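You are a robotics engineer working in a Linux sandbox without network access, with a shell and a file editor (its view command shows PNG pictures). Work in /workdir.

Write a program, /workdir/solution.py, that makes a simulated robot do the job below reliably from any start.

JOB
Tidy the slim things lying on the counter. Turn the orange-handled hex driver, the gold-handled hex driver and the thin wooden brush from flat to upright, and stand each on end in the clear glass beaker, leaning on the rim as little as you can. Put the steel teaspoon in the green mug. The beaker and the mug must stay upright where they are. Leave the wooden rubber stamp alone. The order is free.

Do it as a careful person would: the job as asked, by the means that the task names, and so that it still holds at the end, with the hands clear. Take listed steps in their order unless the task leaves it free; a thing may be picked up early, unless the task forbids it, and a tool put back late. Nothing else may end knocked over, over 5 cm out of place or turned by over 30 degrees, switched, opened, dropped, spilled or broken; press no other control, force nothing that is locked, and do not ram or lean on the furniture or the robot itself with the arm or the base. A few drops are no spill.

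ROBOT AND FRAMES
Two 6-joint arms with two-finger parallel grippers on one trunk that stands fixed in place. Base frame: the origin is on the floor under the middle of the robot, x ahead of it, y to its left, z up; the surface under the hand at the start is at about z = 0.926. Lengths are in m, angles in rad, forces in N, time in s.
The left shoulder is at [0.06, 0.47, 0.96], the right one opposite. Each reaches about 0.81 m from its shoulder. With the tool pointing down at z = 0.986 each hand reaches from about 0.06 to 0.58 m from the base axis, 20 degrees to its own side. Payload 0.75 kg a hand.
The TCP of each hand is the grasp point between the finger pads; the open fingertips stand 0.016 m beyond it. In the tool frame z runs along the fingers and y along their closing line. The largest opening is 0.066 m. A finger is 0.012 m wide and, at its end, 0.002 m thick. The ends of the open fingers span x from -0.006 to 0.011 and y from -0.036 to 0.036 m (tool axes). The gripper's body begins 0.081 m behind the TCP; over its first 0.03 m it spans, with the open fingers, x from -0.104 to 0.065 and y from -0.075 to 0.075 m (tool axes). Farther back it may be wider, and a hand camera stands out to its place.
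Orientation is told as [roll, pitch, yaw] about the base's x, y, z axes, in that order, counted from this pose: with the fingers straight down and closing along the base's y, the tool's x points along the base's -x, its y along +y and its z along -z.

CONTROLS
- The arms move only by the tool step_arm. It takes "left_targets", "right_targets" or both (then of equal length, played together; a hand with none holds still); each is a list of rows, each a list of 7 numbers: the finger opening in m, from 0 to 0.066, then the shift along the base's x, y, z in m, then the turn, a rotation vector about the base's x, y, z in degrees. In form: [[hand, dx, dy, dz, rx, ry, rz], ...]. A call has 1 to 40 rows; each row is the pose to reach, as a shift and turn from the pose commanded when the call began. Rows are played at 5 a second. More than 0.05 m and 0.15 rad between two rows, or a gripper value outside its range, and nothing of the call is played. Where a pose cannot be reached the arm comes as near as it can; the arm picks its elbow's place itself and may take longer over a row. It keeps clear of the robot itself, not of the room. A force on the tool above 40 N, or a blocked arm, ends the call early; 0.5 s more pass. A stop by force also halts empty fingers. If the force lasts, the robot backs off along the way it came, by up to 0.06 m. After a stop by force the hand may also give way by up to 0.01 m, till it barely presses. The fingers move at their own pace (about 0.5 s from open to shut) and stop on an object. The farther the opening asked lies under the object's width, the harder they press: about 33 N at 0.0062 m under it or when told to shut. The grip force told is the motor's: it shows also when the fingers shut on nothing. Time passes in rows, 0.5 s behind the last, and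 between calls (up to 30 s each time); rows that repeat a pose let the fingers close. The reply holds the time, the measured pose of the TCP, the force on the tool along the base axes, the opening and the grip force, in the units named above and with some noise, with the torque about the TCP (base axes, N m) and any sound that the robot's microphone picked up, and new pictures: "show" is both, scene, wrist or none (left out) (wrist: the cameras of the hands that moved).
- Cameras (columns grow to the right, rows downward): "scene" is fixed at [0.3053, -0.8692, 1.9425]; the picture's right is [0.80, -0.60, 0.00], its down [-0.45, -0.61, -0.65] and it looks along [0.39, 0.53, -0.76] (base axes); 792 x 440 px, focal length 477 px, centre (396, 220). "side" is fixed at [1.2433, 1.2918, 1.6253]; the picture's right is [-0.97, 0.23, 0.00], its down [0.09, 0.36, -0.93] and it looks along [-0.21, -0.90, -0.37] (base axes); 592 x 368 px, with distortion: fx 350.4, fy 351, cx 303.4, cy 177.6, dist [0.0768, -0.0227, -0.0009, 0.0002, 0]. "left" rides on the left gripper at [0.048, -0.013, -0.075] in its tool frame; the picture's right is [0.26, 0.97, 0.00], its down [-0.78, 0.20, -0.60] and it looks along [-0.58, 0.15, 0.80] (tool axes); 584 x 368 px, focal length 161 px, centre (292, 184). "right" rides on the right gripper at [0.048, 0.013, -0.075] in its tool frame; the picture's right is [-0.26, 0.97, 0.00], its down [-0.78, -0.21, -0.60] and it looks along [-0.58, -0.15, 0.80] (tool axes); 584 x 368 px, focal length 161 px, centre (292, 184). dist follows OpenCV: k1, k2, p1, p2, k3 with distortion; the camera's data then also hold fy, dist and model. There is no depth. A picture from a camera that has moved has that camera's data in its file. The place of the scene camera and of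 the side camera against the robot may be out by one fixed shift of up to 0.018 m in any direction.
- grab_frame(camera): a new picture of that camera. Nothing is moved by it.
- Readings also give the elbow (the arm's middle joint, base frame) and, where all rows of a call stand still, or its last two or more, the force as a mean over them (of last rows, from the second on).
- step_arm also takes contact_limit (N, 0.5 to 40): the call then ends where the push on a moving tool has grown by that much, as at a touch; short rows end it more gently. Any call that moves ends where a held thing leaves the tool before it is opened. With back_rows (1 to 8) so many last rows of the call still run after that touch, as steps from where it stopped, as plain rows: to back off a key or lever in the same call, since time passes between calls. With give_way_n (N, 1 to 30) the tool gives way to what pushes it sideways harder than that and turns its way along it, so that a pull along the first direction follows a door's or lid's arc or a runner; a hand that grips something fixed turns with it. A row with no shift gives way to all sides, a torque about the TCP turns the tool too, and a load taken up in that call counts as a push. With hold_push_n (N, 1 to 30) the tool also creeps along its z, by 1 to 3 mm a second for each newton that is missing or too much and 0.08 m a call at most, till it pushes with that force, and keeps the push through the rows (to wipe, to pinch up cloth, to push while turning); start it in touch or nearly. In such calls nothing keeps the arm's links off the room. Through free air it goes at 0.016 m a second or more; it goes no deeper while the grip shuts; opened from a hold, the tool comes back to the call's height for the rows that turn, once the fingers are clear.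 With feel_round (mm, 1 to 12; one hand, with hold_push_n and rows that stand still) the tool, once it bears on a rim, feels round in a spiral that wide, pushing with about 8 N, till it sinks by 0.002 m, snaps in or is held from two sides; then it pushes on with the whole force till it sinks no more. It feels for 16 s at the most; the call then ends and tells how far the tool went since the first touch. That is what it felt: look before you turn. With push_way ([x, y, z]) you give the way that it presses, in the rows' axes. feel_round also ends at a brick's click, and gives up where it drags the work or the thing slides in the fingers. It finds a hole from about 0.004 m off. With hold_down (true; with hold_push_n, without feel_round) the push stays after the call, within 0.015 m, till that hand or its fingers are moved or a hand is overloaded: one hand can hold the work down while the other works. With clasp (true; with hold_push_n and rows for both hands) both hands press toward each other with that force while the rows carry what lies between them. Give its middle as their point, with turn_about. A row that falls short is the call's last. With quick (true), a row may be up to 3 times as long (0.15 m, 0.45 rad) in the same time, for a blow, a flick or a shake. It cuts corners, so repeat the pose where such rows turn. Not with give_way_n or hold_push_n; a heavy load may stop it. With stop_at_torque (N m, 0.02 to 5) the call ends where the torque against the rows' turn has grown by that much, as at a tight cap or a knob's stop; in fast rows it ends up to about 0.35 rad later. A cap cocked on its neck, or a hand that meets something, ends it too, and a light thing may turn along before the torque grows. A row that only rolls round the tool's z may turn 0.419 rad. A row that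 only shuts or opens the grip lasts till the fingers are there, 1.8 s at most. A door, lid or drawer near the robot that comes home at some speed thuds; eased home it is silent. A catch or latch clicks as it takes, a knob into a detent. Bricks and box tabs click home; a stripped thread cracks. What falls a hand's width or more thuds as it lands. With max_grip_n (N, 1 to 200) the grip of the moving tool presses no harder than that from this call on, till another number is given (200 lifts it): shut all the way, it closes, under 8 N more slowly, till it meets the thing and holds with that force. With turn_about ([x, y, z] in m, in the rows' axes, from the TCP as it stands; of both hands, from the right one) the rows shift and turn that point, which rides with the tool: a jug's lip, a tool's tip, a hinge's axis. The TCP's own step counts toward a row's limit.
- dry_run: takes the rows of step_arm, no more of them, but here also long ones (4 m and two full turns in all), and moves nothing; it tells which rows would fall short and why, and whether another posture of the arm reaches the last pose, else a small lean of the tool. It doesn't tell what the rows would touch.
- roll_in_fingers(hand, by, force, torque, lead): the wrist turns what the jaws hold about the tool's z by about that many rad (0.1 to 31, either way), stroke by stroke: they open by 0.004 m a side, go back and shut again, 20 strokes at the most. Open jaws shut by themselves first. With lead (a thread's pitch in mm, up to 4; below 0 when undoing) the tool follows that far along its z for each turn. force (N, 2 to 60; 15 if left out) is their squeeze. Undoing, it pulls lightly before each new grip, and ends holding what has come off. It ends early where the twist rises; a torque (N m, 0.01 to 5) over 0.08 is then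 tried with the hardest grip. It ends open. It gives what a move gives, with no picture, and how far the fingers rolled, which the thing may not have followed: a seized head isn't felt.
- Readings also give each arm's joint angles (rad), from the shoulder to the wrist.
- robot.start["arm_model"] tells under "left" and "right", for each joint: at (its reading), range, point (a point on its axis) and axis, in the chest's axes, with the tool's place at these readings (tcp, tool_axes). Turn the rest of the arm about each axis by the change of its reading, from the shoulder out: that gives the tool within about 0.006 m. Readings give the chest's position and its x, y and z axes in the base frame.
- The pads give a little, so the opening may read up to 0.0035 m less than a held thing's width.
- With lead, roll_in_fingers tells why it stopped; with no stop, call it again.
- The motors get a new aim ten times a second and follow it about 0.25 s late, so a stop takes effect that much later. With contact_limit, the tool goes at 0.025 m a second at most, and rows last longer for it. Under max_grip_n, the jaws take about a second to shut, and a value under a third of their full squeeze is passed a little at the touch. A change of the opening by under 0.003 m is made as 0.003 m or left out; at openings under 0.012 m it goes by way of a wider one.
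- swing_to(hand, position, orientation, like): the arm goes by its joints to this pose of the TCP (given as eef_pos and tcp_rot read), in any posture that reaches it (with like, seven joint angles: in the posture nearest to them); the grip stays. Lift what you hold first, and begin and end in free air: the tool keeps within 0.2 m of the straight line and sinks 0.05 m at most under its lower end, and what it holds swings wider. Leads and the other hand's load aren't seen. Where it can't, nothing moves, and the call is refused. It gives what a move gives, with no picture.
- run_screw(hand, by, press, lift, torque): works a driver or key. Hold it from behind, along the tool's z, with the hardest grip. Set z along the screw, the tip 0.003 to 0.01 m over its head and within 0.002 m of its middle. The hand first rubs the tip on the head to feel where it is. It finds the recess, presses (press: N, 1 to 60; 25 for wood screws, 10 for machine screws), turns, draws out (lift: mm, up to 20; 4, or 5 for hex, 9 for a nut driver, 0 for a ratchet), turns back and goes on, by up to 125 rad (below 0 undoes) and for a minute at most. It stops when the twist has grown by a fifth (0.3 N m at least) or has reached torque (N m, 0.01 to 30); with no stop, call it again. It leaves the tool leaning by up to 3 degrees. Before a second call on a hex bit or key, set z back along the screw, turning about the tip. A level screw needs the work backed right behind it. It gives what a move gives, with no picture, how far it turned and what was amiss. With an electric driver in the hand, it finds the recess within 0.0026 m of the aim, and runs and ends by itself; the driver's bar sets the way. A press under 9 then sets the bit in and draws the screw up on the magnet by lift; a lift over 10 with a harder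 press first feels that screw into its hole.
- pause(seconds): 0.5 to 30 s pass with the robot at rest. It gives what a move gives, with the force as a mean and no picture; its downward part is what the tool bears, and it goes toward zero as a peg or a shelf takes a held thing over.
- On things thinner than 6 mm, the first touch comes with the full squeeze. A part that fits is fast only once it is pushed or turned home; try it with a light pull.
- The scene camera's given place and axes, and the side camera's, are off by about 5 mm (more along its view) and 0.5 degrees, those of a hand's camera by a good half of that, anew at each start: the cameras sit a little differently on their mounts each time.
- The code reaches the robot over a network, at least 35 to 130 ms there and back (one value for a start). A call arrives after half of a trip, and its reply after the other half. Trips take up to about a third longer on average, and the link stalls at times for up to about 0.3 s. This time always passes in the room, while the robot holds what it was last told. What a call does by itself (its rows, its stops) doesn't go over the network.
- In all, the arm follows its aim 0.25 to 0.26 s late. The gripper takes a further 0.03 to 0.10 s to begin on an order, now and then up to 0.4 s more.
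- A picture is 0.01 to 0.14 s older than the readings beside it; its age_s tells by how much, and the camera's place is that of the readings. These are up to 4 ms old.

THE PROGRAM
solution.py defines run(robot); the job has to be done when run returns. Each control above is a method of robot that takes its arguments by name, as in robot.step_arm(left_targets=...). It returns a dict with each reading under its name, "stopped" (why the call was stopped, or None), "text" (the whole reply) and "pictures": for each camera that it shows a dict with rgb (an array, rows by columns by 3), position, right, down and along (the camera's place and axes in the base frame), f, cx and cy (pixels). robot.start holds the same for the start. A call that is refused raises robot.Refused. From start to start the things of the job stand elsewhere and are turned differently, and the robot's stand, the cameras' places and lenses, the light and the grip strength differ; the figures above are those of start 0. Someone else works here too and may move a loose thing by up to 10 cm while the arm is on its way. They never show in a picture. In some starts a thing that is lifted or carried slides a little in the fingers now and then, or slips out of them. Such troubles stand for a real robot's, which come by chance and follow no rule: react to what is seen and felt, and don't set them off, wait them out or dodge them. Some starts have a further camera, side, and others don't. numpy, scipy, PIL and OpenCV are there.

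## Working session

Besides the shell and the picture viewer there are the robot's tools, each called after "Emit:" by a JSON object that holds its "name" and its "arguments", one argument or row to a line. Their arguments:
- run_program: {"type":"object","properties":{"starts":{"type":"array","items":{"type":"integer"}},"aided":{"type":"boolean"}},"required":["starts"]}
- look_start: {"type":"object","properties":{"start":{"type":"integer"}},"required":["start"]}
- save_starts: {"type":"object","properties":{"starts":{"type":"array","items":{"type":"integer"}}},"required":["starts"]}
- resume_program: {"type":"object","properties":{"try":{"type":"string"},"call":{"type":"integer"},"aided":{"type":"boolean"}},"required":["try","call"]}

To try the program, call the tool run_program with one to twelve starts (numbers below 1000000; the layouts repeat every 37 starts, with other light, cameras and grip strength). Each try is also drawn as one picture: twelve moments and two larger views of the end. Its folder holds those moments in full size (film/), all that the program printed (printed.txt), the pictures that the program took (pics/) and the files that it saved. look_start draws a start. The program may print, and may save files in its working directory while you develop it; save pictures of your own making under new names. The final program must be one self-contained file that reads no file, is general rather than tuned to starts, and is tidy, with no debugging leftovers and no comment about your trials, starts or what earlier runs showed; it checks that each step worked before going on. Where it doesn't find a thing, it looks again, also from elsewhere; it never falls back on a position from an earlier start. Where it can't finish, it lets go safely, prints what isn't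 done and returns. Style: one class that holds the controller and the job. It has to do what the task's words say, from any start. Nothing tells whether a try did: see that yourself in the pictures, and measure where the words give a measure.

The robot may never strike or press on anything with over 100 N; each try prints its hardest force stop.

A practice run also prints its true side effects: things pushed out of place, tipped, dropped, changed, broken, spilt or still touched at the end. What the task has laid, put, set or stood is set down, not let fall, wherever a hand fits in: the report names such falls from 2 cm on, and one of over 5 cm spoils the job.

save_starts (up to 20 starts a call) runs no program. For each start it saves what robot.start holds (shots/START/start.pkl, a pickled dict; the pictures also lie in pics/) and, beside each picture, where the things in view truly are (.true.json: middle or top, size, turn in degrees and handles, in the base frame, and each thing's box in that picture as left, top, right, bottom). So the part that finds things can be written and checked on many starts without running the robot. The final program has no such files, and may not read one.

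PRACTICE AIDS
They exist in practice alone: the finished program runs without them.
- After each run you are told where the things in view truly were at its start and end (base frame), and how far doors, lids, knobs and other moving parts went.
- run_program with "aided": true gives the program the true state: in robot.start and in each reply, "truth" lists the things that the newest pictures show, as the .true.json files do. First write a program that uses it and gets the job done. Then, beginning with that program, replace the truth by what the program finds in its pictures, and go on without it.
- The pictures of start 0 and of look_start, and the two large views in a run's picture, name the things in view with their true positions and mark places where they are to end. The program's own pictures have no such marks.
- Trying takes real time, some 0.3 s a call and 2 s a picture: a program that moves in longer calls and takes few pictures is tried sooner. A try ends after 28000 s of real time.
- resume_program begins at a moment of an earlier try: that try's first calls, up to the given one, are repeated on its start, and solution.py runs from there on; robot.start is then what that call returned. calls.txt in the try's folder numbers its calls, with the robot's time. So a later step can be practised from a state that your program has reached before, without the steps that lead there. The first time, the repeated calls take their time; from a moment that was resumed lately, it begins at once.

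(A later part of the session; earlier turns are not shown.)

```bash
cd /workdir; ls; wc -l src/*.py; cat dev/build.sh; cat dev/ed.py; cat dev/rec.py
```

```text
dev
pics
runs
shots
solution.py
src
src_old
start0
  170 src/a_geometry.py
  363 src/b_vision.py
  308 src/c_motion.py
  228 src/d_look.py
  171 src/e_plan.py
  236 src/f_job.py
 1476 total
cd /workdir/src; (cat a_geometry.py; echo; echo; cat b_vision.py; echo; echo; cat c_motion.py; cat d_*.py e_*.py f_*.py 2>/dev/null) > /workdir/dev/core.py
cd /workdir; cp dev/core.py solution.py
if [ "$1" != final ]; then cat >> solution.py <<'EOT'


def run(robot):
    import sys
    sys.path.insert(0, '/workdir/dev')
    import rec
    rec.wrap(globals(), robot)
EOT
fi
def sub(f,a,b,n=1):
    s=open(f).read(); assert a in s,(f,a); open(f,'w').write(s.replace(a,b) if n==0 else s.replace(a,b,n))
def cut(f,a,b,new):
    s=open(f).read(); i=s.index(a); j=s.index(b,i) if b else len(s); open(f,'w').write(s[:i]+new+s[j:])
A,B,C,D,E,F=['/workdir/src/'+x for x in('a_geometry.py','b_vision.py','c_motion.py','d_look.py','e_plan.py','f_job.py')]
"""development wrapper: logs calls, pictures and internal state"""
import pickle, copy, time, traceback, inspect, sys
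import numpy as np
def wrap(ns, robot):
    T=ns['Tidier']; log=[]; calls=[]; out=open('trace.txt','w')
    class Proxy:
        start=robot.start; Refused=robot.Refused
        def __getattr__(self,name):
            def call(**k):
                try: r=getattr(robot,name)(**k)
                except Exception as e:
                    calls.append((name,k,None,str(e))); raise
                calls.append((name,k,r,None)); return r
            return call
    def note(*a): print(len(calls),*a,file=out,flush=True)
    def state(s):
        return dict(arms={h:dict(error=a.error.copy(),shift=a.shift.copy(),load=None if not a.load else dict(name=a.load.thing.name,**{k:copy.deepcopy(v) for k,v in vars(a.load).items() if k!='thing'})) for h,a in s.arms.items()},
                    things={n:(t.state,None if t.pose is None else t.pose.copy()) for n,t in s.things.items()},reply={k:v for k,v in s.reply.items() if k!='pictures'})
    class D(T):
        def snapshot(s,hand):
            v=T.snapshot(s,hand); log.append(dict(kind='snap',call=len(calls)-1,hand=hand,where=[f.function for f in inspect.stack(0)[1:4]],**state(s))); v.index=len(log)-1; return v
        def glide(s,hand,tcp,axes=None,**k):
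            T.glide(s,hand,tcp,axes,**k); p,R=s.tool(hand)
            note('glide',hand,tcp.round(3),'err',((p-tcp)*1e3).round(1),'' if axes is None else np.degrees(ns['rotation_vector'](R@axes.T)).round(1),'tipz %.1f'%((p+R@ns['FINGERTIP'])[2]*1e3-926),'F',s.reply[hand+'_wrist_force'])
        def grip(s,hand,o):
            T.grip(s,hand,o); p,R=s.tool(hand); note('grip',hand,round(o,4),s.width(hand),'tipz %.1f'%((p+R@ns['FINGERTIP'])[2]*1e3-926))
        def plan(s,thing):
            p=T.plan(s,thing)
            if np.isfinite(p.cost):
                R=p.pinch.tool[:3,:3]; note('plan',thing.name,p.hand,'%.1f s%.0f p%.0f r%.0f'%(p.cost,p.pinch.along*1e3,np.degrees(np.arcsin(-R[0,2])),np.degrees(np.arctan2(R[1,2],-R[2,2]))),'flip'*int(R[0,0]>0),None if p.berth is None else p.berth[:2,3].round(2))
            return p
    for fn in ('locate','measure','inspect'):
        def make(fn):
            def f(s,a,views,*r):
                ok=getattr(T,fn)(s,a,views,*r); t=s.arms[a].load.thing if fn=='measure' else a
                like=getattr(ns['identify'],'last',(0,0,0)); pass
                log.append(dict(kind=fn,name=t.name,ok=ok,views=[v.index for v in views],like=like,args=r,**state(s)))
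                extra=''
                if fn=='measure':
                    L=s.arms[a].load; g=np.linalg.inv(L.pose)@np.r_[ns['FINGERTIP'],1]; extra='tip in thing %s pitch %.1f yaw %.1f'%((g[:3]*1e3).round(1),np.degrees(np.arcsin(-L.pose[2,0])),np.degrees(L.pose[1,0]))
                elif t.pose is not None: extra='%s %s'%(t.pose[:3,3].round(4),t.pose[:3,0].round(3))
                note('#%d'%(len(log)-1),fn,t.name,ok,np.round(like,2),extra); return ok
            return f
        setattr(D,fn,make(fn))
    s=D(Proxy())
    try: s.work()
    except Exception: traceback.print_exc(file=sys.stdout)
    finally:
        log.append(dict(kind='end',**state(s)))
        pickle.dump(dict(log=log,calls=calls,start=robot.start),open('log.pkl','wb'))
```

```bash
cd /workdir; cat src/a_geometry.py src/c_motion.py
```

```text
"""Stand two hex drivers and a brush upright in a beaker and put a teaspoon in a mug.

The arms first look the counter over and calibrate their own joint errors on what they see.
Each slim thing is then pinched near its upper end, turned upright, measured in the fingers
with the other hand's camera and set down on its flat end, so that it stands by itself.
"""
from types import SimpleNamespace as Record

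import cv2
import numpy as np
from scipy.spatial import Delaunay
from scipy.spatial.transform import Rotation

X, Y, Z = np.eye(3)
COUNTER = 0.926
OTHER = {'left': 'right', 'right': 'left'}

# The arm: lengths, the crank in the upper arm, and the part of each joint's range that is used.
SHOULDER = {'left': np.array([0.06, 0.47, 0.96]), 'right': np.array([0.06, -0.47, 0.96])}
JOINT_SIGN = {'left': np.array([-1, 1, 1, -1, 1, -1]), 'right': np.ones(6)}
UPPER_ARM, FOREARM, WRIST_TO_TCP, CRANK = 0.30585, 0.300, 0.19974, 0.19595
JOINT_LOW = np.array([-1.7, -0.85, 0.40, -2.90, 0.22, -2.90])
JOINT_HIGH = np.array([1.7, 1.20, 2.55, 2.90, 2.12, 2.90])
REST = np.array([0.0, -0.5, 1.6, 0.0, 1.5, 0.0])
TOOL_DOWN = np.diag([-1.0, 1.0, -1.0])

# How far an arm may be from its readings: for a whole run, and from one posture to the next.
ARM_DOUBT = np.r_[np.radians([0.8, 1.2, 1.2, 1.5, 3, 3]), [0.009] * 3, [0.0008] * 3, [0.007] * 3]
SLACK_DOUBT = np.radians([0.1, 0.15, 0.15, 0.2, 0.2, 0.2])

# The hand in the tool frame. A finger's y counts from its pad; spheres are x, y, z, radius.
FINGERTIP = np.array([0.003, 0.0, 0.017])
FINGER_OUTLINE = np.array([[16.6, 25.1, -31.7], [7.6, 0.5, 17.9],
                           [-1.6, -0.1, 15.0], [-20.3, 5.5, -28.9]]) / 1000
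FINGER_HULL = np.array([
    [[8, 0, 18], [8, 2, 18], [-2, 0, 17], [-2, 2, 17]],
    [[21, 0, -36], [18, 25, -32], [-21, 2, -32], [-16, 25, -34]],
    [[26, 3, -50], [26, 27, -50], [-21, 5, -56], [-21, 27, -56]],
    [[20, 8, -70], [20, 29, -70], [-21, 8, -70], [-21, 29, -70]]]) / 1000
FINGER_SPHERES = np.array([
    [3, 0.5, 13, 5], [2.5, 2, 5, 7.5], [2, 4, -5, 10.5],
    [1, 7, -18, 15], [1, 10, -36, 20], [2.5, 13, -58, 24]]) / 1000
PALM_SPHERES = np.array([
    [0, 56, -100, 27], [0, -56, -100, 27], [0, 22, -104, 32], [0, -22, -104, 32],
    [-50, 0, -105, 28], [-84, 0, -110, 34], [50, 0, -88, 26],
    [0, 0, -145, 42], [0, 0, -195, 42]]) / 1000
TIP_SPHERES = 6
SHUT, AJAR, WIDE = 0.0, 0.013, 0.066

# Distances kept while working.
STAND_OFF, OVER_RIM, SPOT_RADIUS, LET_GO = 0.05, 0.016, 0.0165, 0.012


def unit(vector):
    return vector / np.maximum(np.linalg.norm(vector, axis=-1, keepdims=True), 1e-12)


def dot(a, b):
    return np.sum(a * b, axis=-1)


def apply(matrix, vector):
    return (matrix @ np.asarray(vector)[..., None])[..., 0]


def transposed(matrix):
    return np.swapaxes(matrix, -1, -2)


def ramp(value, low, high):
    """0 at low, 1 at high, linear between them."""
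    return np.clip((value - low) / (high - low), 0, 1)


def turn(axis, angle):
    """Rotation matrices about unit axes; both arguments broadcast."""
    angle = np.asarray(angle, float)[..., None, None]
    skew = np.cross(np.eye(3), np.asarray(axis, float)[..., None, :])
    return np.eye(3) + np.sin(angle) * skew + (1 - np.cos(angle)) * (skew @ skew)


def twist(vector):
    """Rotation matrices of rotation vectors."""
    return turn(unit(vector), np.linalg.norm(vector, axis=-1))


def rotation_vector(matrix):
    return Rotation.from_matrix(matrix).as_rotvec()


def level(angle):
    """Horizontal unit vectors with these headings."""
    return np.stack([np.cos(angle), np.sin(angle), np.zeros_like(angle)], axis=-1)


def heading(vector):
    return np.arctan2(vector[..., 1], vector[..., 0])


def combinations(*options):
    """One flat array for each list of options, together holding every combination."""
    return [grid.ravel() for grid in np.meshgrid(*options, indexing='ij')]


def forward(hand, joints):
    """TCP, tool axes, elbow and wrist for joint angles of any batch shape."""
    q = np.moveaxis(joints, -1, 0)
    base = turn(Z, q[0])
    elbow = SHOULDER[hand] + UPPER_ARM * (base @ turn(Y, q[1] + CRANK))[..., 2]
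    forearm = base @ turn(Y, q[1] + q[2])
    wrist = elbow + FOREARM * forearm[..., 2]
    axes = forearm @ turn(Z, q[3]) @ turn(Y, q[4]) @ turn(Z, q[5])
    return wrist + WRIST_TO_TCP * axes[..., 2], axes, elbow, wrist


def inverse(hand, tcp, axes):
    """Joint angles with the elbow up and the wrist bent forward; out of reach, it is straight."""
    wrist = tcp - WRIST_TO_TCP * axes[..., 2] - SHOULDER[hand]
    cosine = (dot(wrist, wrist) - UPPER_ARM ** 2 - FOREARM ** 2) / (2 * UPPER_ARM * FOREARM)
    bend = np.arccos(np.clip(cosine, -1, 1))
    swing = heading(wrist)
    lean = (np.arctan2(np.hypot(wrist[..., 0], wrist[..., 1]), wrist[..., 2])
            - np.arctan2(FOREARM * np.sin(bend), UPPER_ARM + FOREARM * np.cos(bend)))
    rest = transposed(turn(Z, swing) @ turn(Y, lean + bend)) @ axes
    return np.stack([swing, lean - CRANK, bend + CRANK, heading(rest[..., 2]),
                     np.arccos(np.clip(rest[..., 2, 2], -1, 1)),
                     np.arctan2(rest[..., 2, 1], -rest[..., 2, 0])], axis=-1)


def joint_room(joints):
    """The least angle left to a limit; rolled over, the hand's body limits the wrist's bend."""
    room = np.minimum(joints - JOINT_LOW, JOINT_HIGH - joints).min(axis=-1)
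    bend_limit = JOINT_HIGH[4] - 0.17 * ramp(np.abs(joints[..., 5]), 1.0, 2.0)
    return np.minimum(room, bend_limit - joints[..., 4])


def friction_lag(joints):
    """How far each joint rests from its command after moving up, and after moving down."""
    load = np.sin(joints[1] + CRANK)
    return (np.array([-2, -1.5 + 9.5 * load, -1, -2, -2, -3]) / 1000,
            np.array([2, 31 + 26 * load, 14, 3, 7, 3]) / 1000)


def resample(corners, step):
    """Joint angles along a polyline, about step apart, and their distance along it."""
    along = np.r_[0, np.cumsum(np.abs(np.diff(corners, axis=0)).max(axis=1) + 1e-9)]
    stations = np.linspace(0, along[-1], int(along[-1] / step) + 2)
    return np.stack([np.interp(stations, along, column) for column in corners.T], 1), stations


def project(camera, points):
    """Pixels and depths of points; a batch of cameras broadcasts against them."""
    local = apply(transposed(camera.axes), points - camera.eye)
    depth = local[..., 2]
    return camera.centre + camera.focal * local[..., :2] / np.maximum(depth, 1e-3)[..., None], depth


def back_project(camera, pixels, height):
    """Where the rays through these pixels come down to a height; NaN where they do not."""
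    rays = np.c_[(pixels - camera.centre) / camera.focal, np.ones(len(pixels))] @ camera.axes.T
    drop = np.where(rays[:, 2] < -0.05, rays[:, 2], np.nan)
    return camera.eye + rays * ((height - camera.eye[2]) / drop)[:, None]


def look_up(image, pixels, depth, outside):
    """The image's values at the nearest pixels."""
    column, row = np.moveaxis(np.rint(np.clip(pixels, -9, 9999)).astype(int), -1, 0)
    inside = ((column >= 0) & (column < image.shape[1]) & (row >= 0) & (row < image.shape[0])
              & (depth > 0.02))
    return np.where(inside, image[row * inside, column * inside], outside)
class Tidier:
    """Controls both arms and does the job."""

    def __init__(self, robot):
        self.robot = robot
        self.reply = robot.start
        self.random = np.random.default_rng(0)
        self.arms = {hand: self.new_arm(hand) for hand in OTHER}
        self.things = {name: Record(name=name, shape=shape, state='lost', pose=None)
                       for name, shape in SHAPES.items()}
        self.footprints = []
        self.surveyed = False
        self.middle = np.array([0.55, -0.05, COUNTER])

    # Readings and calibration

    def new_arm(self, hand):
        picture = self.robot.start['pictures'][hand]
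        tcp, axes = forward(hand, self.joints(hand))[:2]
        camera = self.given_camera(picture)
        mount = Record(eye=axes.T @ (camera.eye - tcp), axes=axes.T @ camera.axes,
                       focal=camera.focal, centre=camera.centre)
        return Record(mount=mount, size=picture['rgb'].shape[:2], error=np.zeros(15),
                      command=None, opening=WIDE, load=None, booked=[], shift=np.zeros(3))

    @staticmethod
    def given_camera(picture):
        axes = np.array([picture['right'], picture['down'], picture['along']]).T
        return Record(eye=np.array(picture['position']),
                      axes=Rotation.from_matrix(axes).as_matrix(), focal=picture['f'],
                      centre=np.array([picture['cx'], picture['cy']]) - 0.5)

    def joints(self, hand):
        return np.delete(self.reply[hand + '_joint angles'], 2) * JOINT_SIGN[hand]

    def width(self, hand):
        return self.reply[hand + '_grip_width']

    def has_slipped(self, hand):
        load = self.arms[hand].load
        return bool(load) and self.width(hand) < 0.4 * load.width

    def frames(self, hand, joints, error=None):
        """True TCP, tool axes, elbow and wrist at these readings.

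        An arm's error is six joint offsets, a shift of its base and its camera's shift and turn.
        """
        error = self.arms[hand].error if error is None else error
        tcp, axes, elbow, wrist = forward(hand, joints + error[..., :6])
        shift = error[..., 6:9]
        return tcp + shift, axes, elbow + shift, wrist + shift

    def tool(self, hand):
        return self.frames(hand, self.joints(hand))[:2]

    def solve(self, hand, tcp, axes):
        """The readings at which the tool is truly at this pose."""
        error = self.arms[hand].error
        return inverse(hand, tcp - error[6:9], axes) - error[:6]

    def camera(self, hand, joints, mount=None, error=None):
        mount = mount or self.arms[hand].mount
        error = self.arms[hand].error if error is None else error
        tcp, axes = self.frames(hand, joints, error)[:2]
        return Record(eye=tcp + apply(axes, mount.eye + self.arms[hand].shift + error[..., 9:12]),
                      axes=axes @ twist(error[..., 12:15]) @ mount.axes,
                      focal=mount.focal, centre=mount.centre)

    # Room for the arms

    def spheres(self, hand, joints, opening):
        """Centres and radii of spheres that cover the arm, fingertips first."""
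        fingers = np.repeat(FINGER_SPHERES + [0, opening / 2, 0, 0], 2, axis=0)
        fingers[::2, 1] *= -1
        local = np.r_[fingers, PALM_SPHERES]
        tcp, axes, elbow, wrist = (np.expand_dims(part, joints.ndim - 1)
                                   for part in self.frames(hand, joints))
        share = np.linspace(0, 0.83, 6)[:, None]
        centres = np.concatenate([tcp + apply(axes, local[:, :3]), elbow + share * (wrist - elbow),
                                  elbow + share[1:4] * (SHOULDER[hand] - elbow)], axis=-2)
        return centres, np.r_[local[:, 3], np.full(9, 0.04)]

    def posts(self, ignore=()):
        """What stands or lies on the counter as upright cylinders: x, y, radius, top."""
        posts = [np.array([[0.0, 0.0, 0.16, 2.0]])]
        for thing in self.things.values():
            if thing.name in ignore or thing.state == 'held':
                continue
            if thing.state != 'lost':
                centres = placed(thing.pose, thing.shape.bulk[:, :3])
                radii, rise = thing.shape.bulk[:, 3:].T
                posts.append(np.c_[centres[:, :2], radii, centres[:, 2] + rise])
            elif not thing.shape.length and not self.surveyed:
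                posts.append(np.array([[20.28, 0.0, 20.0, COUNTER + 0.12]]))
        return np.concatenate(posts)

    def gaps(self, centres, radii, ignore=()):
        """Each sphere's distance from the things on the counter."""
        posts = self.posts(ignore).astype(np.float32)
        centres = centres.astype(np.float32)[..., None, :]
        beside = np.hypot(centres[..., 0] - posts[:, 0], centres[..., 1] - posts[:, 1]) - posts[:, 2]
        above = centres[..., 2] - posts[:, 3]
        distance = np.where((beside > 0) & (above > 0), np.hypot(beside, above),
                            np.maximum(beside, above))
        return distance.min(axis=-1) - radii

    def clearance(self, hand, joints, opening, ignore=(), tips_down=False, alone=False):
        """The arm's distance from the counter, the things on it and, with spare, the other arm."""
        centres, radii = self.spheres(hand, joints, opening)
        heights = (centres[..., 2] - radii - COUNTER)[..., TIP_SPHERES if tips_down else 0:]
        gap = np.minimum(self.gaps(centres, radii, ignore).min(axis=-1), heights.min(axis=-1))
        if alone:
            return gap
        others, other_radii = self.body(OTHER[hand])
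        apart = np.linalg.norm(centres[..., None, :] - others, axis=-1) - other_radii
        return np.minimum(gap, (apart.min(axis=-1) - radii).min(axis=-1) - 0.02)

    def load_spheres(self, hand, joints):
        tcp, axes = (np.expand_dims(part, joints.ndim - 1) for part in self.frames(hand, joints)[:2])
        load = self.arms[hand].load
        bulk = load.thing.shape.bulk
        return tcp + apply(axes, placed(load.pose, bulk[:, :3])), bulk[:, 3]

    def body(self, hand):
        """Spheres that cover an arm as it stands and where it is about to go, with its load."""
        parts = [self.spheres(hand, joints, self.width(hand))
                 for joints in [self.joints(hand), *self.arms[hand].booked]]
        if self.arms[hand].load:
            parts.append(self.load_spheres(hand, self.joints(hand)))
        return [np.concatenate(part) for part in zip(*parts)]

    def free_room(self, hand, joints):
        """The clearance of the arm and of its load, which is to stay over the counter."""
        gap = self.clearance(hand, joints, self.width(hand))
        if self.arms[hand].load:
            centres, radii = self.load_spheres(hand, joints)
            others, other_radii = self.body(OTHER[hand])
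            apart = np.linalg.norm(centres[..., None, :] - others, axis=-1) - other_radii
            gaps = np.minimum(self.gaps(centres, radii), apart.min(axis=-1) - radii)
            gaps = np.minimum(gaps, centres[..., 2] - radii - COUNTER)
            gap = np.minimum(np.minimum(gap, gaps.min(axis=-1)), centres[..., 0].mean(-1) - 0.33)
        return gap

    def route(self, hand, goal):
        """The shortest of many joint paths to the goal that keeps clear of everything."""
        start = self.joints(hand)
        ends = self.free_room(hand, np.array([start, goal])) - 0.002
        count = 400
        shares = np.sort(self.random.uniform(-0.1, 1.1, (count, 2, 1)), axis=1).clip(0, 1)
        detours = self.random.normal([0, -0.15, -0.1, 0, 0, 0], [0.2, 0.2, 0.2, 0.3, 0.3, 0.3],
                                     (count, 2, 6)) * np.linspace(0, 2, count)[:, None, None]
        vias = np.clip(start + shares * (goal - start) + detours, np.minimum(JOINT_LOW, start),
                       np.maximum(JOINT_HIGH, start))
        paths = [np.array([start, *pair, goal]) for pair in vias]
        paths.sort(key=lambda path: np.linalg.norm(np.diff(path, axis=0) * [3, 3, 2, 1, 1, 0.5],
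                                                   axis=1).sum())
        for margin in (0.03, 0.012):
            for path in paths:
                joints, along = resample(path, 0.035)
                needed = np.minimum(margin, np.minimum(ends[0] + 0.03 * along,
                                                       ends[1] + 0.03 * along[::-1]))
                if (joint_room(joints).min() > min(joint_room(start), 0) - 0.03
                        and (self.free_room(hand, joints[::4]) > needed[::4]).all()
                        and (self.free_room(hand, joints) > needed).all()):
                    return path
        raise RuntimeError(f'no free way for the {hand} arm')

    # Moving

    def synchronise(self, hand):
        """Give the arm a known command that leaves it where it stands."""
        joints = self.joints(hand)
        command = joints - np.mean(friction_lag(joints), axis=0)
        tcp, axes = forward(hand, command)[:2]
        angles = Rotation.from_matrix(axes @ TOOL_DOWN).as_euler('xyz')
        self.reply = self.robot.swing_to(hand=hand, position=tcp.tolist(),
                                         orientation=angles.tolist())
        self.arms[hand].command = command

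    def send(self, hand, commands):
        """Play joint commands as rows of step_arm."""
        arm = self.arms[hand]
        for first in range(0, len(commands), 40):
            chunk = np.array(commands[first:first + 40])
            tcp, axes = forward(hand, np.r_[[arm.command], chunk])[:2]
            rows = np.c_[np.full(len(chunk), arm.opening), tcp[1:] - tcp[0],
                         np.degrees(rotation_vector(axes[1:] @ axes[0].T))]
            self.reply = self.robot.step_arm(**{hand + '_targets': rows.tolist()})
            arm.command = chunk[-1]
            if self.reply['stopped']:
                arm.command = None
                raise RuntimeError(f"the {hand} arm stopped: {self.reply['stopped']}")
            if self.has_slipped(hand):
                raise RuntimeError('it has slipped out of the fingers')

    def follow(self, hand, path):
        """Pass through these joint angles, one a row, leading each joint by its friction."""
        arm = self.arms[hand]
        if arm.command is None:
            self.synchronise(hand)
        previous, commands = self.joints(hand), [arm.command]
        lag = previous - arm.command
        for joints in path:
            rising, falling = friction_lag(joints)
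            if len(path) == 1:
                rising, falling = np.minimum(rising, lag), np.maximum(falling, lag)
            step = joints - previous
            lag = np.where(step > 5e-4, rising, np.where(step < -5e-4, falling, lag))
            previous = np.where(np.abs(step) > 5e-4, joints, previous)
            tcp, axes = forward(hand, np.array([commands[-1], joints - lag]))[:2]
            rows = int(max(np.linalg.norm(tcp[1] - tcp[0]) / 0.046,
                           np.linalg.norm(rotation_vector(axes[1] @ axes[0].T)) / 0.138)) + 1
            commands.extend(np.linspace(commands[-1], joints - lag, rows + 1)[1:])
        self.send(hand, commands[1:] + commands[-1:])

    def travel(self, hand, goal):
        """Go to these joint angles through free air, starting and ending gently."""
        joints = resample(self.route(hand, goal), 0.01)[0]
        tcp, axes = forward(hand, joints)[:2]
        turns = np.linalg.norm(rotation_vector(axes[1:] @ transposed(axes[:-1])), axis=1)
        rows = np.maximum(np.linalg.norm(np.diff(tcp, axis=0), axis=1) / 0.035, turns / 0.125)
        rows = np.maximum(rows, np.abs(np.diff(joints, axis=0)).max(axis=1) / 0.15)
        along = np.r_[0, np.cumsum(rows)] * (1.5 if self.arms[hand].load else 1)
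        count = int(along[-1]) + 3
        speed = np.minimum(np.minimum(np.arange(count) + 1, count - np.arange(count)), 3)
        stations = np.cumsum(speed) / speed.sum() * along[-1]
        self.follow(hand, np.stack([np.interp(stations, along, column) for column in joints.T], 1))

    def glide(self, hand, tcp, axes=None, step=0.008, settle=False):
        """Move the tool along a straight line; to settle is to correct what is left of the way."""
        start, start_axes = self.tool(hand)
        swing = np.zeros(3) if axes is None else rotation_vector(axes @ start_axes.T)
        rows = int(max(np.linalg.norm(tcp - start) / step, np.linalg.norm(swing) / 0.05)) + 2
        share = np.linspace(0, 1, rows + 1)[1:, None]
        path = self.solve(hand, start + share * (tcp - start), twist(share * swing) @ start_axes)
        if joint_room(path).min() < -0.06 or np.abs(np.diff(path, axis=0)).max() > 0.4:
            raise RuntimeError(f'the {hand} arm cannot follow the line')
        self.follow(hand, path)
        if settle:
            self.follow(hand, path[-1:])

    def grip(self, hand, opening):
        arm = self.arms[hand]
        if arm.command is None:
            self.synchronise(hand)
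        arm.opening = opening
        self.send(hand, [arm.command] * 2)

    def rest(self, hand):
        if np.abs(self.joints(hand) - REST).max() > 0.1:
            self.travel(hand, REST)

    # Choosing where to look from

    def finger_mask(self, hand, opening, grow):
        """The pixels of a hand's camera that its own fingers cover."""
        arm = self.arms[hand]
        mask = np.zeros(arm.size, np.uint8)
        for side in (1, -1):
            hull = (FINGER_HULL + [0, opening / 2, 0]) * [1, side, 1]
            pixels = project(arm.mount, hull - arm.shift)[0]
            for section in range(len(pixels) - 1):
                corners = pixels[section:section + 2].reshape(-1, 2).astype(np.int32)
                cv2.fillConvexPoly(mask, cv2.convexHull(corners), 1)
        mask[-25:] = 1
        return cv2.dilate(mask, np.ones((2 * grow + 1,) * 2, np.uint8)) > 0

    def covers(self, ignore=()):
        """Spheres that cover what is on the counter and may hide other things."""
        parts = [np.c_[placed(thing.pose, thing.shape.cover[:, :3]), thing.shape.cover[:, 3]]
                 for thing in self.things.values()
                 if thing.state in ('lying', 'standing') and thing.name not in ignore]
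        spheres = np.concatenate([np.zeros((0, 4)), *parts])
        return spheres[:, :3], spheres[:, 3]

    def viewpoint(self, hand, targets, merit, ignore=(), border=15, shielded=None):
        """Joint angles with the best merit(joints, rays, seen) for looking at the targets.

        Only so many of the first targets as are shielded can be hidden by things or the other arm.
        """
        hidden = self.finger_mask(hand, self.width(hand), border + 5)
        hidden[:border] = hidden[:, :border] = hidden[:, -border:] = True
        other = OTHER[hand]
        last = [self.joints(other), *self.arms[other].booked][-1]
        centres, radii = (np.concatenate(part) for part in
                          zip(self.covers(ignore), self.spheres(other, last, self.width(other))))
        bearing = heading(targets.mean(axis=0) - SHOULDER[hand])
        joints = self.random.uniform([bearing - 0.8, -0.7, 0.5, -2.0, 0.35, -2.7],
                                     [bearing + 0.8, 1.1, 2.3, 2.0, 1.9, 2.7], (8000, 6))
        for spread in (0.25, 0.12, 0.05):
            joints = joints[joint_room(joints) > 0.1]
            joints = joints[self.frames(hand, joints)[0][:, 2] > COUNTER + 0.06]
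            camera = self.camera(hand, joints[:, None])
            rays = targets - camera.eye
            seen = ~look_up(hidden, *project(camera, targets), True)
            best = np.argsort(-merit(joints, rays, seen))[:400]
            joints, rays, seen = joints[best], rays[best], seen[best]
            towards = centres - camera.eye[best]
            nearest = unit(rays[:, :shielded]) @ transposed(towards)
            missed = dot(towards, towards)[:, None] - nearest ** 2 > radii ** 2
            seen[:, :shielded] &= (missed | (nearest < 0)).all(axis=-1)
            value = merit(joints, rays, seen) - 100 * ramp(self.free_room(hand, joints), 0.04, 0)
            joints = joints[np.argsort(-value)[:20]]
            best = joints[0]
            joints = np.r_[joints, np.repeat(joints, 60, 0) + self.random.normal(0, spread, (1200, 6))]
        if self.free_room(hand, best) < 0.025:
            raise RuntimeError(f'no room for the {hand} hand to look')
        return best
```

```bash
cd /workdir; cat src/b_vision.py
```

```text
def frame(origin, axes):
    """Homogeneous poses from origins and axes."""
    pose = np.zeros(np.broadcast_shapes(origin.shape[:-1], axes.shape[:-2]) + (4, 4))
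    pose[..., :3, :3], pose[..., :3, 3], pose[..., 3, 3] = axes, origin, 1
    return pose


def placed(pose, points):
    """A thing's own points in the frame that its pose is given in."""
    return points @ transposed(pose[..., :3, :3]) + pose[..., None, :3, 3]


def nudged(pose, change, pivot):
    """A pose shifted along and turned about its own axes, at a pivot on its x axis."""
    axes = twist(change[..., 3:])
    return pose @ frame(change[..., :3] + pivot * (X - axes[..., 0]), axes)


def resting(shape, place):
    """The pose of a thing that rests on the counter at x, y and a heading."""
    height = np.full(place.shape[:-1] + (1,), COUNTER + shape.height)
    return frame(np.concatenate([place[..., :2], height], axis=-1), turn(Z, place[..., 2]))


def middle(thing):
    return placed(thing.pose, thing.shape.length / 2 * X[None])[0]


def lean(thing):
    return np.arccos(np.clip(thing.pose[2, 0], -1, 1))


# What the things look like. A slim thing's origin is its foot, the end it will stand on,
# and its x runs along it.
# Bars are stripes of one colour: point, direction, half sizes, colour, contrast.
# Ends are where a stripe stops: point, outward direction, radius, offset aside, colour, contrast.
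# Spots are points that have a colour, or with a negative weight lack it: point, colour, weight.
# Bulk is for keeping clear (point, radius, rise) and cover for what it hides (point, radius).
# Holds are where it can be pinched: point, width, cost.
ORANGE, GOLD, WOOD, GREEN, WARM, DARK, STEEL = range(7)


def bars(first, last, count, radius, colour, contrast, direction=X):
    return [[*(along * direction), *direction, radius, radius, radius, colour, contrast]
            for along in np.linspace(first, last, count)]


def beads(first, last, radius):
    count = int((last - first) / 0.011)
    return [[along, 0, 0, radius, radius]
            for along in np.linspace(first + radius, last - radius, count)]


def shape(**parts):
    tables = {'bars': 11, 'ends': 10, 'spots': 5, 'bulk': 5, 'holds': 5}
    parts.update({name: np.reshape(parts.get(name, []), (-1, width))
                  for name, width in tables.items()})
    parts['cover'] = np.reshape(parts.get('cover', parts['bulk'][:, :4]), (-1, 4))
    return Record(**{'length': 0.0, 'height': 0.0, 'round': False, **parts})


def driver_shape(colour):
    return shape(
        length=0.165, height=0.008, vessel='beaker', seed=(colour, 0.041 * X),
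        bars=bars(0.009, 0.077, 7, 0.0088, colour, 0.7) + bars(0.099, 0.156, 5, 0.0017, WARM, 0.25),
        ends=[[along, 0, 0, *out, 0.0055, aside, colour, 0.7]
              for along, out in ((0.0005, -X), (0.087, X)) for aside in (-0.004, 0.004)
              ] + [[0.1627, 0, 0, *X, 0.001, 0, WARM, 0.2]],
        spots=[[-0.014, 0, 0, colour, -1.0]],
        bulk=beads(0, 0.088, 0.0095) + beads(0.087, 0.165, 0.003),
        holds=[[0.122, 0, 0, 0.0034, 0], [0.134, 0, 0, 0.0034, 1], [0.11, 0, 0, 0.0034, 1],
               [0.15, 0, 0, 0.0034, 3], [0.06, 0, 0, 0.018, 0], [0.02, 0, 0, 0.017, 1]])


def spoon_point(along):
    """A point of the spoon's middle line, which arches between the bowl and the handle's end."""
    return [along, 0, np.interp(along, [0.03, 0.055, 0.08, 0.1, 0.12],
                                [0, 0.0035, 0.0015, -0.0026, -0.0045])]


WORK_AREA = np.column_stack(combinations(np.linspace(0.35, 0.78, 6), np.linspace(-0.75, 0.55, 14),
                                         [COUNTER]))
RIM_RADIUS, RIM_HEIGHT = 0.0345, 0.094
MUG_HANDLE = np.array([[55, 0, 80], [68, 0, 73], [72, 0, 58], [64, 0, 40], [52, 0, 28]]) / 1000
RODS = ('orange driver', 'gold driver', 'brush')
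RING = level(np.linspace(0, 2 * np.pi, 20, endpoint=False))
SHAPES = {
    'orange driver': driver_shape(ORANGE),
    'gold driver': driver_shape(GOLD),
    'brush': shape(
        length=0.159, height=0.0055, vessel='beaker', seed=(WOOD, 0.055 * X),
        bars=bars(0.007, 0.103, 8, 0.0055, WOOD, 0.6) + bars(0.142, 0.152, 2, 0.006, WARM, 0.12),
        ends=[[0, 0, 0, *-X, 0.005, 0, WOOD, 0.6], [0.114, 0, 0, *X, 0, 0, WOOD, 0.6]],
        spots=[[-0.011, 0, 0, WOOD, -1.0], [0.125, 0, 0, WOOD, -2.0]],
        bulk=beads(0, 0.159, 0.007),
        holds=[[0.123, 0, 0, 0.014, 0], [0.108, 0, 0, 0.013, 1], [0.07, 0, 0, 0.012, 0],
               [0.04, 0, 0, 0.011, 1], [0.015, 0, 0, 0.011, 3]]),
    'spoon': shape(
        length=0.14, height=0.007, vessel='mug', seed=(STEEL, 0.022 * X),
        bars=[[*spoon_point(along), *X, 0, half, thick, STEEL, 0.45]
              for stations, half, thick in (((0.012, 0.018, 0.024, 0.03), 0.0135, 0.004),
                                            ((0.055, 0.07, 0.085), 0.0025, 0.0015),
                                            ((0.1, 0.111, 0.122, 0.132), 0.004, 0.0015))
              for along in stations],
        ends=[[0, 0, 0, *-X, 0, 0, STEEL, 0.45], [*spoon_point(0.14), *X, 0, 0, STEEL, 0.45]],
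        spots=[[-0.01, 0, 0, STEEL, -1.0], [*spoon_point(0.149), STEEL, -1.0]],
        bulk=beads(0, 0.055, 0.015) + beads(0.05, 0.14, 0.006),
        holds=[[*spoon_point(0.098), 0.007, 0], [*spoon_point(0.108), 0.008, 1.5],
               [*spoon_point(0.07), 0.005, 0]]),
    'beaker': shape(
        round=True, floor=0.004, seed=(None, RIM_RADIUS * X + RIM_HEIGHT * Z),
        bars=[[*(RIM_RADIUS * out + RIM_HEIGHT * Z), *np.cross(Z, out), *[0.0008] * 3, DARK, 0.15]
              for out in RING],
        bulk=[[0, 0, 0, 0.038, 0.095]], cover=[]),
    'mug': shape(
        round=True, floor=0.01, seed=(GREEN, 0.02 * Z),
        bars=bars(0.01, 0.035, 4, 0.039, GREEN, 0.7, Z),
        ends=[[0, 0, z, *out, radius * np.cos(angle), radius * np.sin(angle), GREEN, 0.7]
              for z, out, radius in ((0.004, -Z, 0.038), (0.095, Z, -0.039))
              for angle in (-0.6, 0, 0.6)],
        bulk=[[0, 0, 0, 0.04, 0.095], [0.048, 0, 0, 0.01, 0.088], [0.066, 0, 0, 0.012, 0.085]],
        cover=[[0, 0, 0.018, 0.043], [0, 0, 0.048, 0.043], [0, 0, 0.078, 0.043],
               [0.058, 0, 0.068, 0.021], [0.055, 0, 0.04, 0.021]]),
    'stamp': shape(
        seed=(WOOD, 0.01 * Z),
        spots=([[0, 0, z, WOOD, 1.0] for z in (0.025, 0.04, 0.055, 0.068)]
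               + [[x, y, 0.012, WOOD, 0.6] for x in (-0.022, 0.022) for y in (-0.008, 0.008)]
               + [[*(0.05 * out + 0.01 * Z), WOOD, -0.3] for out in RING[::4]]),
        bulk=[[0, 0, 0, 0.038, 0.03], [0, 0, 0, 0.02, 0.08]],
        cover=[[0, 0, 0.012, 0.036], [0, 0, 0.055, 0.025]]),
}


def finger_shape(camera, opening):
    """The edges of the open fingertips in the tool frame, as the hand's own camera sees them."""
    stations = [(a, b, share) for a, b in ((1, 0), (2, 3)) for share in (0.07, 0.15, 0.25, 0.35)]
    stations += [(1, 2, share) for share in (0.3, 0.5, 0.7)]
    ends = []
    for side in (1, -1):
        corners = (FINGER_OUTLINE + [0, opening / 2, 0]) * [1, side, 1]
        for a, b, share in stations:
            point = corners[a] + share * (corners[b] - corners[a])
            out = unit(np.cross(corners[b] - corners[a], point - camera.eye))
            ends.append([*point, *out * np.sign(out @ (point - corners.mean(axis=0))), 0, 0, 0, 0.5])
    return shape(ends=ends)


def colour_maps(rgb, counter, hidden):
    """How far each pixel has each colour, with the counter's pixels taken as grey."""
    image = cv2.GaussianBlur(rgb.astype(np.float32), (0, 0), 0.6)
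    pixels = image[counter]
    brightness = pixels.sum(axis=1)
    low, high = np.percentile(brightness, [55, 88])
    grey = np.median(pixels[(brightness >= low) & (brightness <= high)], axis=0)
    red, green, blue = np.moveaxis(image / np.maximum(grey, 1), -1, 0)
    warm = (red - blue) / (red + blue + 0.1)
    hue = (red - green) / np.maximum(red - blue, 0.03) + 0.15 * warm
    cool = np.maximum(red, blue)
    greenness = (green - cool) / (green + cool + 0.1)
    light = (red + green + blue) / 3
    coloured = np.maximum(ramp(warm, 0.15, 0.3), ramp(greenness, 0.08, 0.16))
    plain = ((light > 0.4) & (light < 1.4) & (coloured < 0.3) & ~hidden).astype(np.float32)
    around = ((cv2.blur(light * plain, (71, 71)) + 0.01) / (cv2.blur(plain, (71, 71)) + 0.01))
    steel = (ramp(light / around, 0.9, 0.35) * (1 - coloured)).astype(np.float32)
    return np.stack([
        ramp(warm, 0.15, 0.7) * ramp(hue, 0.6, 0.68),
        ramp(warm, 0.1, 0.42) * ramp(hue, 0.5, 0.45) * ramp(hue, 0.18, 0.28),
        ramp(warm, 0.07, 0.34) * ramp(hue, 0.43, 0.49) * ramp(hue, 0.69, 0.61),
        ramp(greenness, 0.03, 0.2),
        np.clip(warm, 0, 0.6),
        -np.log(light + 0.1),
        cv2.morphologyEx(steel, cv2.MORPH_CLOSE, np.ones((3, 3)))]).astype(np.float32)


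def sample(view, colour, points):
    """A view's colour maps at points in its camera's frame; NaN where it does not see."""
    depth = np.maximum(points[..., 2], 1e-3)
    height, width = view.maps.shape[1:]
    column = np.clip(view.camera.centre[0] + view.camera.focal * points[..., 0] / depth, 0, width - 1.01)
    row = np.clip(view.camera.centre[1] + view.camera.focal * points[..., 1] / depth, 0, height - 1.01)
    left, top = column.astype(np.int32), row.astype(np.int32)
    right, below = column - left, row - top
    index = (colour.astype(np.int32) * height + top) * width + left
    upper, lower = (view.maps.take(start) * (1 - right) + view.maps.take(start + 1) * right
                    for start in (index, index + width))
    return np.where(depth > 0.02, upper * (1 - below) + lower * below, np.nan)


def in_camera(view, poses):
    """Poses in a view's camera frame, and the camera's place in the frames of the poses."""
    relative = np.linalg.inv(frame(view.camera.eye, view.camera.axes)) @ poses
    eye = -apply(transposed(relative[..., :3, :3]), relative[..., :3, 3])
    return relative.astype(np.float32), eye[..., None, :].astype(np.float32)


def crossing(view, points, along, across):
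    """The picture's normal to a line, and the step across the line that is one pixel along it."""
    depth = np.maximum(points[..., 2:], 0.02)
    along, across = (way[..., :2] - points[..., :2] * way[..., 2:] / depth for way in (along, across))
    normal = unit(along[..., ::-1] * np.float32([-1, 1]))
    return normal, depth[..., 0] / (view.camera.focal * np.maximum(np.abs(dot(normal, across)), 0.1))


def end_edges(ends, eye):
    """Where the ends' outlines lie for an eye, the way along them and the way out across them."""
    sight, outward = unit(ends[:, :3] - eye), ends[:, 3:6]
    facing = dot(sight, outward)[..., None]
    away = unit(sight - facing * outward)
    along = np.cross(outward, away)
    return (ends[:, :3] - ends[:, 6:7] * np.sign(facing) * away + ends[:, 7:8] * along,
            along, unit(outward - facing * sight))


def likeness(views, shape, poses):
    """How well a shape shows at these poses where it can be seen, and how much of it can."""
    bar, end, spot = (part.astype(np.float32) for part in (shape.bars, shape.ends, shape.spots))
    worth = np.r_[np.ones(len(bar)), np.full(len(end), 0.6), spot[:, 4]]
    total = seen = 0
    distances = [np.linalg.norm(poses[..., :3, 3] - view.camera.eye, axis=-1) for view in views]
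    weights = (np.maximum(np.min(distances, axis=0), 0.3) / np.maximum(distances, 0.3)) ** 2
    for view, weight in zip(views, weights):
        relative, eye = in_camera(view, poses)
        across = unit(np.cross(bar[:, 3:6], bar[:, :3] - eye))
        half = np.linalg.norm(across * bar[:, 6:9], axis=-1)
        points, axes = placed(relative, bar[:, :3]), transposed(relative[..., :3, :3])
        across = across @ axes
        pixel = crossing(view, points, bar[:, 3:6] @ axes, across)[1]
        inner, outer = np.maximum(0.55 * half, 0.8 * pixel), 1.15 * half + 2.6 * pixel
        left, right, *inside = (sample(view, bar[:, 9], points + offset[..., None] * across)
                                for offset in (-outer, outer, -inner, 0 * inner, inner))
        wide = ramp(half / pixel, 0.5, 2.5)
        stripe = (wide * np.mean(inside, axis=0) + (1 - wide) * np.max(inside, axis=0)
                  - np.fmax(left, right))
        stripe = np.clip(stripe / (bar[:, 10] * np.clip(half / pixel, 0.6, 1)), 0, 1)
        edges, _, out = end_edges(end, eye)
        edges = edges @ axes + relative[..., None, :3, 3]
        out = out @ axes * (0.001 + 1.5 * edges[..., 2:] / view.camera.focal)
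        step = sample(view, end[:, 8], edges - out) - sample(view, end[:, 8], edges + out)
        marked = sample(view, spot[:, 3], placed(relative, spot[:, :3]))
        shown = np.concatenate([stripe, np.clip(step / end[:, 9], 0, 1), marked], axis=-1)
        total += weight * (np.nan_to_num(shown) @ worth)
        seen += weight * (np.isfinite(shown) @ worth.clip(0))
    whole = worth.clip(0).sum()
    return total / (seen + 0.2 * (whole - seen).clip(0)), seen / whole


def evidence(like, seen):
    return like * np.sqrt(seen / (seen + 1.5))


def trace(view, shape, pose, reach):
    """Find a shape's bars and ends within some pixels of where a pose puts them.

    Each mark is a point of the shape, the pixel found, the picture's normal there and a doubt.
    """
    relative, eye = in_camera(view, pose)
    bar, end = shape.bars, shape.ends
    edges, edgeways, out = end_edges(end, eye)
    local = np.r_[bar[:, :3], edges]
    across = np.r_[unit(np.cross(bar[:, 3:6], bar[:, :3] - eye)), out]
    half = np.r_[np.linalg.norm(across[:len(bar)] * bar[:, 6:9], axis=-1), np.zeros(len(end))]
    colour, contrast = np.r_[bar[:, 9:], end[:, 8:]].T
    along = np.r_[bar[:, 3:6], edgeways] @ relative[:3, :3].T
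    points, across = placed(relative, local), across @ relative[:3, :3].T
    normal, pixel = crossing(view, points, along, across)
    half = np.where(half > 0, np.maximum(half / pixel, 0.7), 0)
    blur = np.maximum(0.9, 0.18 * half)
    steps = np.linspace(-1, 1, 91) * (half + reach + 2.5 * blur)[:, None]
    profile = sample(view, colour[:, None],
                     points[:, None] + (steps * pixel[:, None])[..., None] * across[:, None])
    shifts = np.linspace(-reach, reach, 61)
    slopes = []
    for side in (1, -1):
        lag = (steps[:, None] - shifts[:, None] - side * half[:, None, None]) / blur[:, None, None]
        kernel = -side * lag * np.exp(-lag ** 2 / 2)
        kernel -= kernel.mean(axis=-1, keepdims=True)
        slopes.append(2 * apply(kernel, profile) / np.abs(kernel).sum(axis=-1))
    response = np.where(half[:, None] > 0, (slopes[0] + slopes[1]) / 2, slopes[0])
    peak = np.argmax(np.nan_to_num(response), axis=1)
    rows = np.arange(len(peak))
    weaker = np.where(half > 0, np.minimum(*slopes)[rows, peak], response[rows, peak])
    good = (weaker > 0.25 * contrast) & (peak > 0) & (peak < len(shifts) - 1)
    found = points + (shifts[peak] * pixel)[:, None] * across
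    found = view.camera.centre + view.camera.focal * found[:, :2] / np.maximum(found[:, 2:], 0.02)
    doubt = np.hypot(0.35, np.where(half > 0, 0.0003 / pixel + 0.03 * half, 0.0008 / pixel))
    return np.c_[local, found, normal, doubt][good]


def misfit(camera, points, marks):
    """How far points project from their marks, in units of the marks' doubt."""
    return dot(project(camera, points)[0] - marks[:, 3:5], marks[:, 5:7]) / marks[:, 7]


def trust(residual):
    return 1 / (1 + (residual / 2) ** 2)


def fit(views, shape, pose, spread, pivot, reaches=(4, 2.5, 2)):
    """The pose near this one that best fits the marks traced in the views, and the marks."""
    change = np.zeros(6)
    for reach in reaches:
        marks = [trace(view, shape, nudged(pose, change * spread, pivot), reach) for view in views]
        for _ in range(4):
            trials = nudged(pose, (change + 1e-3 * np.eye(7, 6, -1)) * spread, pivot)
            residual = np.concatenate([misfit(view.camera, placed(trials, found[:, :3]), found)
                                       for view, found in zip(views, marks)], axis=1)
            slope = (residual[1:] - residual[0]) / 1e-3
            weighted = slope * trust(residual[0] * 2 / reach)
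            change -= np.linalg.solve(weighted @ slope.T + np.eye(6), weighted @ residual[0] + change)
    return nudged(pose, change * spread, pivot), marks


def climb(views, shape, poses, spread, pivot, random):
    """The best pose that a random search finds from these, its likeness and its share seen."""
    for scale in (1, 0.6, 0.35, 0.2, 0):
        like, seen = likeness(views, shape, poses)
        order = np.argsort(-evidence(like, seen))[:int(4 + 30 * scale)]
        if scale:
            changes = random.normal(0, scale, (len(order), 500 // len(order), 6)) * spread
            changes[:, 0] = 0
            poses = nudged(poses[order, None], changes, pivot).reshape(-1, 4, 4)
    return poses[order[0]], like[order[0]], seen[order[0]]


def identify(views, shape, expected, others, spread, pivot, random):
    """Fit a shape from an expected pose, if any, unless it shows clearly better from another one.

    Gives the pose, or None if the shape is not seen well enough, and its likeness.
    """
    starts = [] if expected is None else [expected]
    if len(others):
        starts.append(climb(views, shape, np.array(others), spread, pivot, random)[0])
    if not starts:
        return None, 0
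    poses = np.array([fit(views, shape, start, spread, pivot, (5, 3, 2))[0]
                      if len(shape.bars) else start for start in starts])
    like, seen = likeness(views, shape, poses)
    best = np.argmax(evidence(like, seen) * [1.1, 1][:len(poses)])
    identify.last = like[best], seen[best], best
    return poses[best] if like[best] > 0.45 and seen[best] > 0.3 else None, like[best]


def candidates(view, shape, centre, radius):
    """Poses on the counter that the coloured pixels of a view suggest within a circle."""
    colour, anchor = shape.seed
    if colour is None:
        dark = np.nan_to_num(view.maps[DARK], nan=2.0)
        strength = 4 * cv2.morphologyEx(dark, cv2.MORPH_TOPHAT, np.ones((7, 7), np.uint8))
        strength *= (view.maps[WARM] < 0.15) & (view.maps[GREEN] < 0.3)
    else:
        strength = np.nan_to_num(view.maps[colour])
    rows, columns = np.nonzero((strength > 0.5) & view.near_plain)
    points = back_project(view.camera, np.c_[columns, rows], COUNTER + shape.height + anchor[2])
    rays = points - view.camera.eye
    points = points[(np.linalg.norm(points[:, :2] - centre[:2], axis=1) < radius + 0.06)
                    & (np.linalg.norm(rays, axis=1) < 0.7) & (unit(rays)[:, 2] < -0.22)]
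    cell = 0.005
    while len(cells := np.unique(np.floor(points[:, :2] / cell), axis=0, return_index=True)[1]) > 250:
        cell *= 1.2
    angles = np.linspace(0, 2 * np.pi, 60 if anchor[0] else 16, endpoint=False)
    index, angle = combinations(cells, angles)
    origins = points[index] - anchor[0] * level(angle)
    return resting(shape, np.c_[origins[:, :2], angle * (not shape.round)])
```

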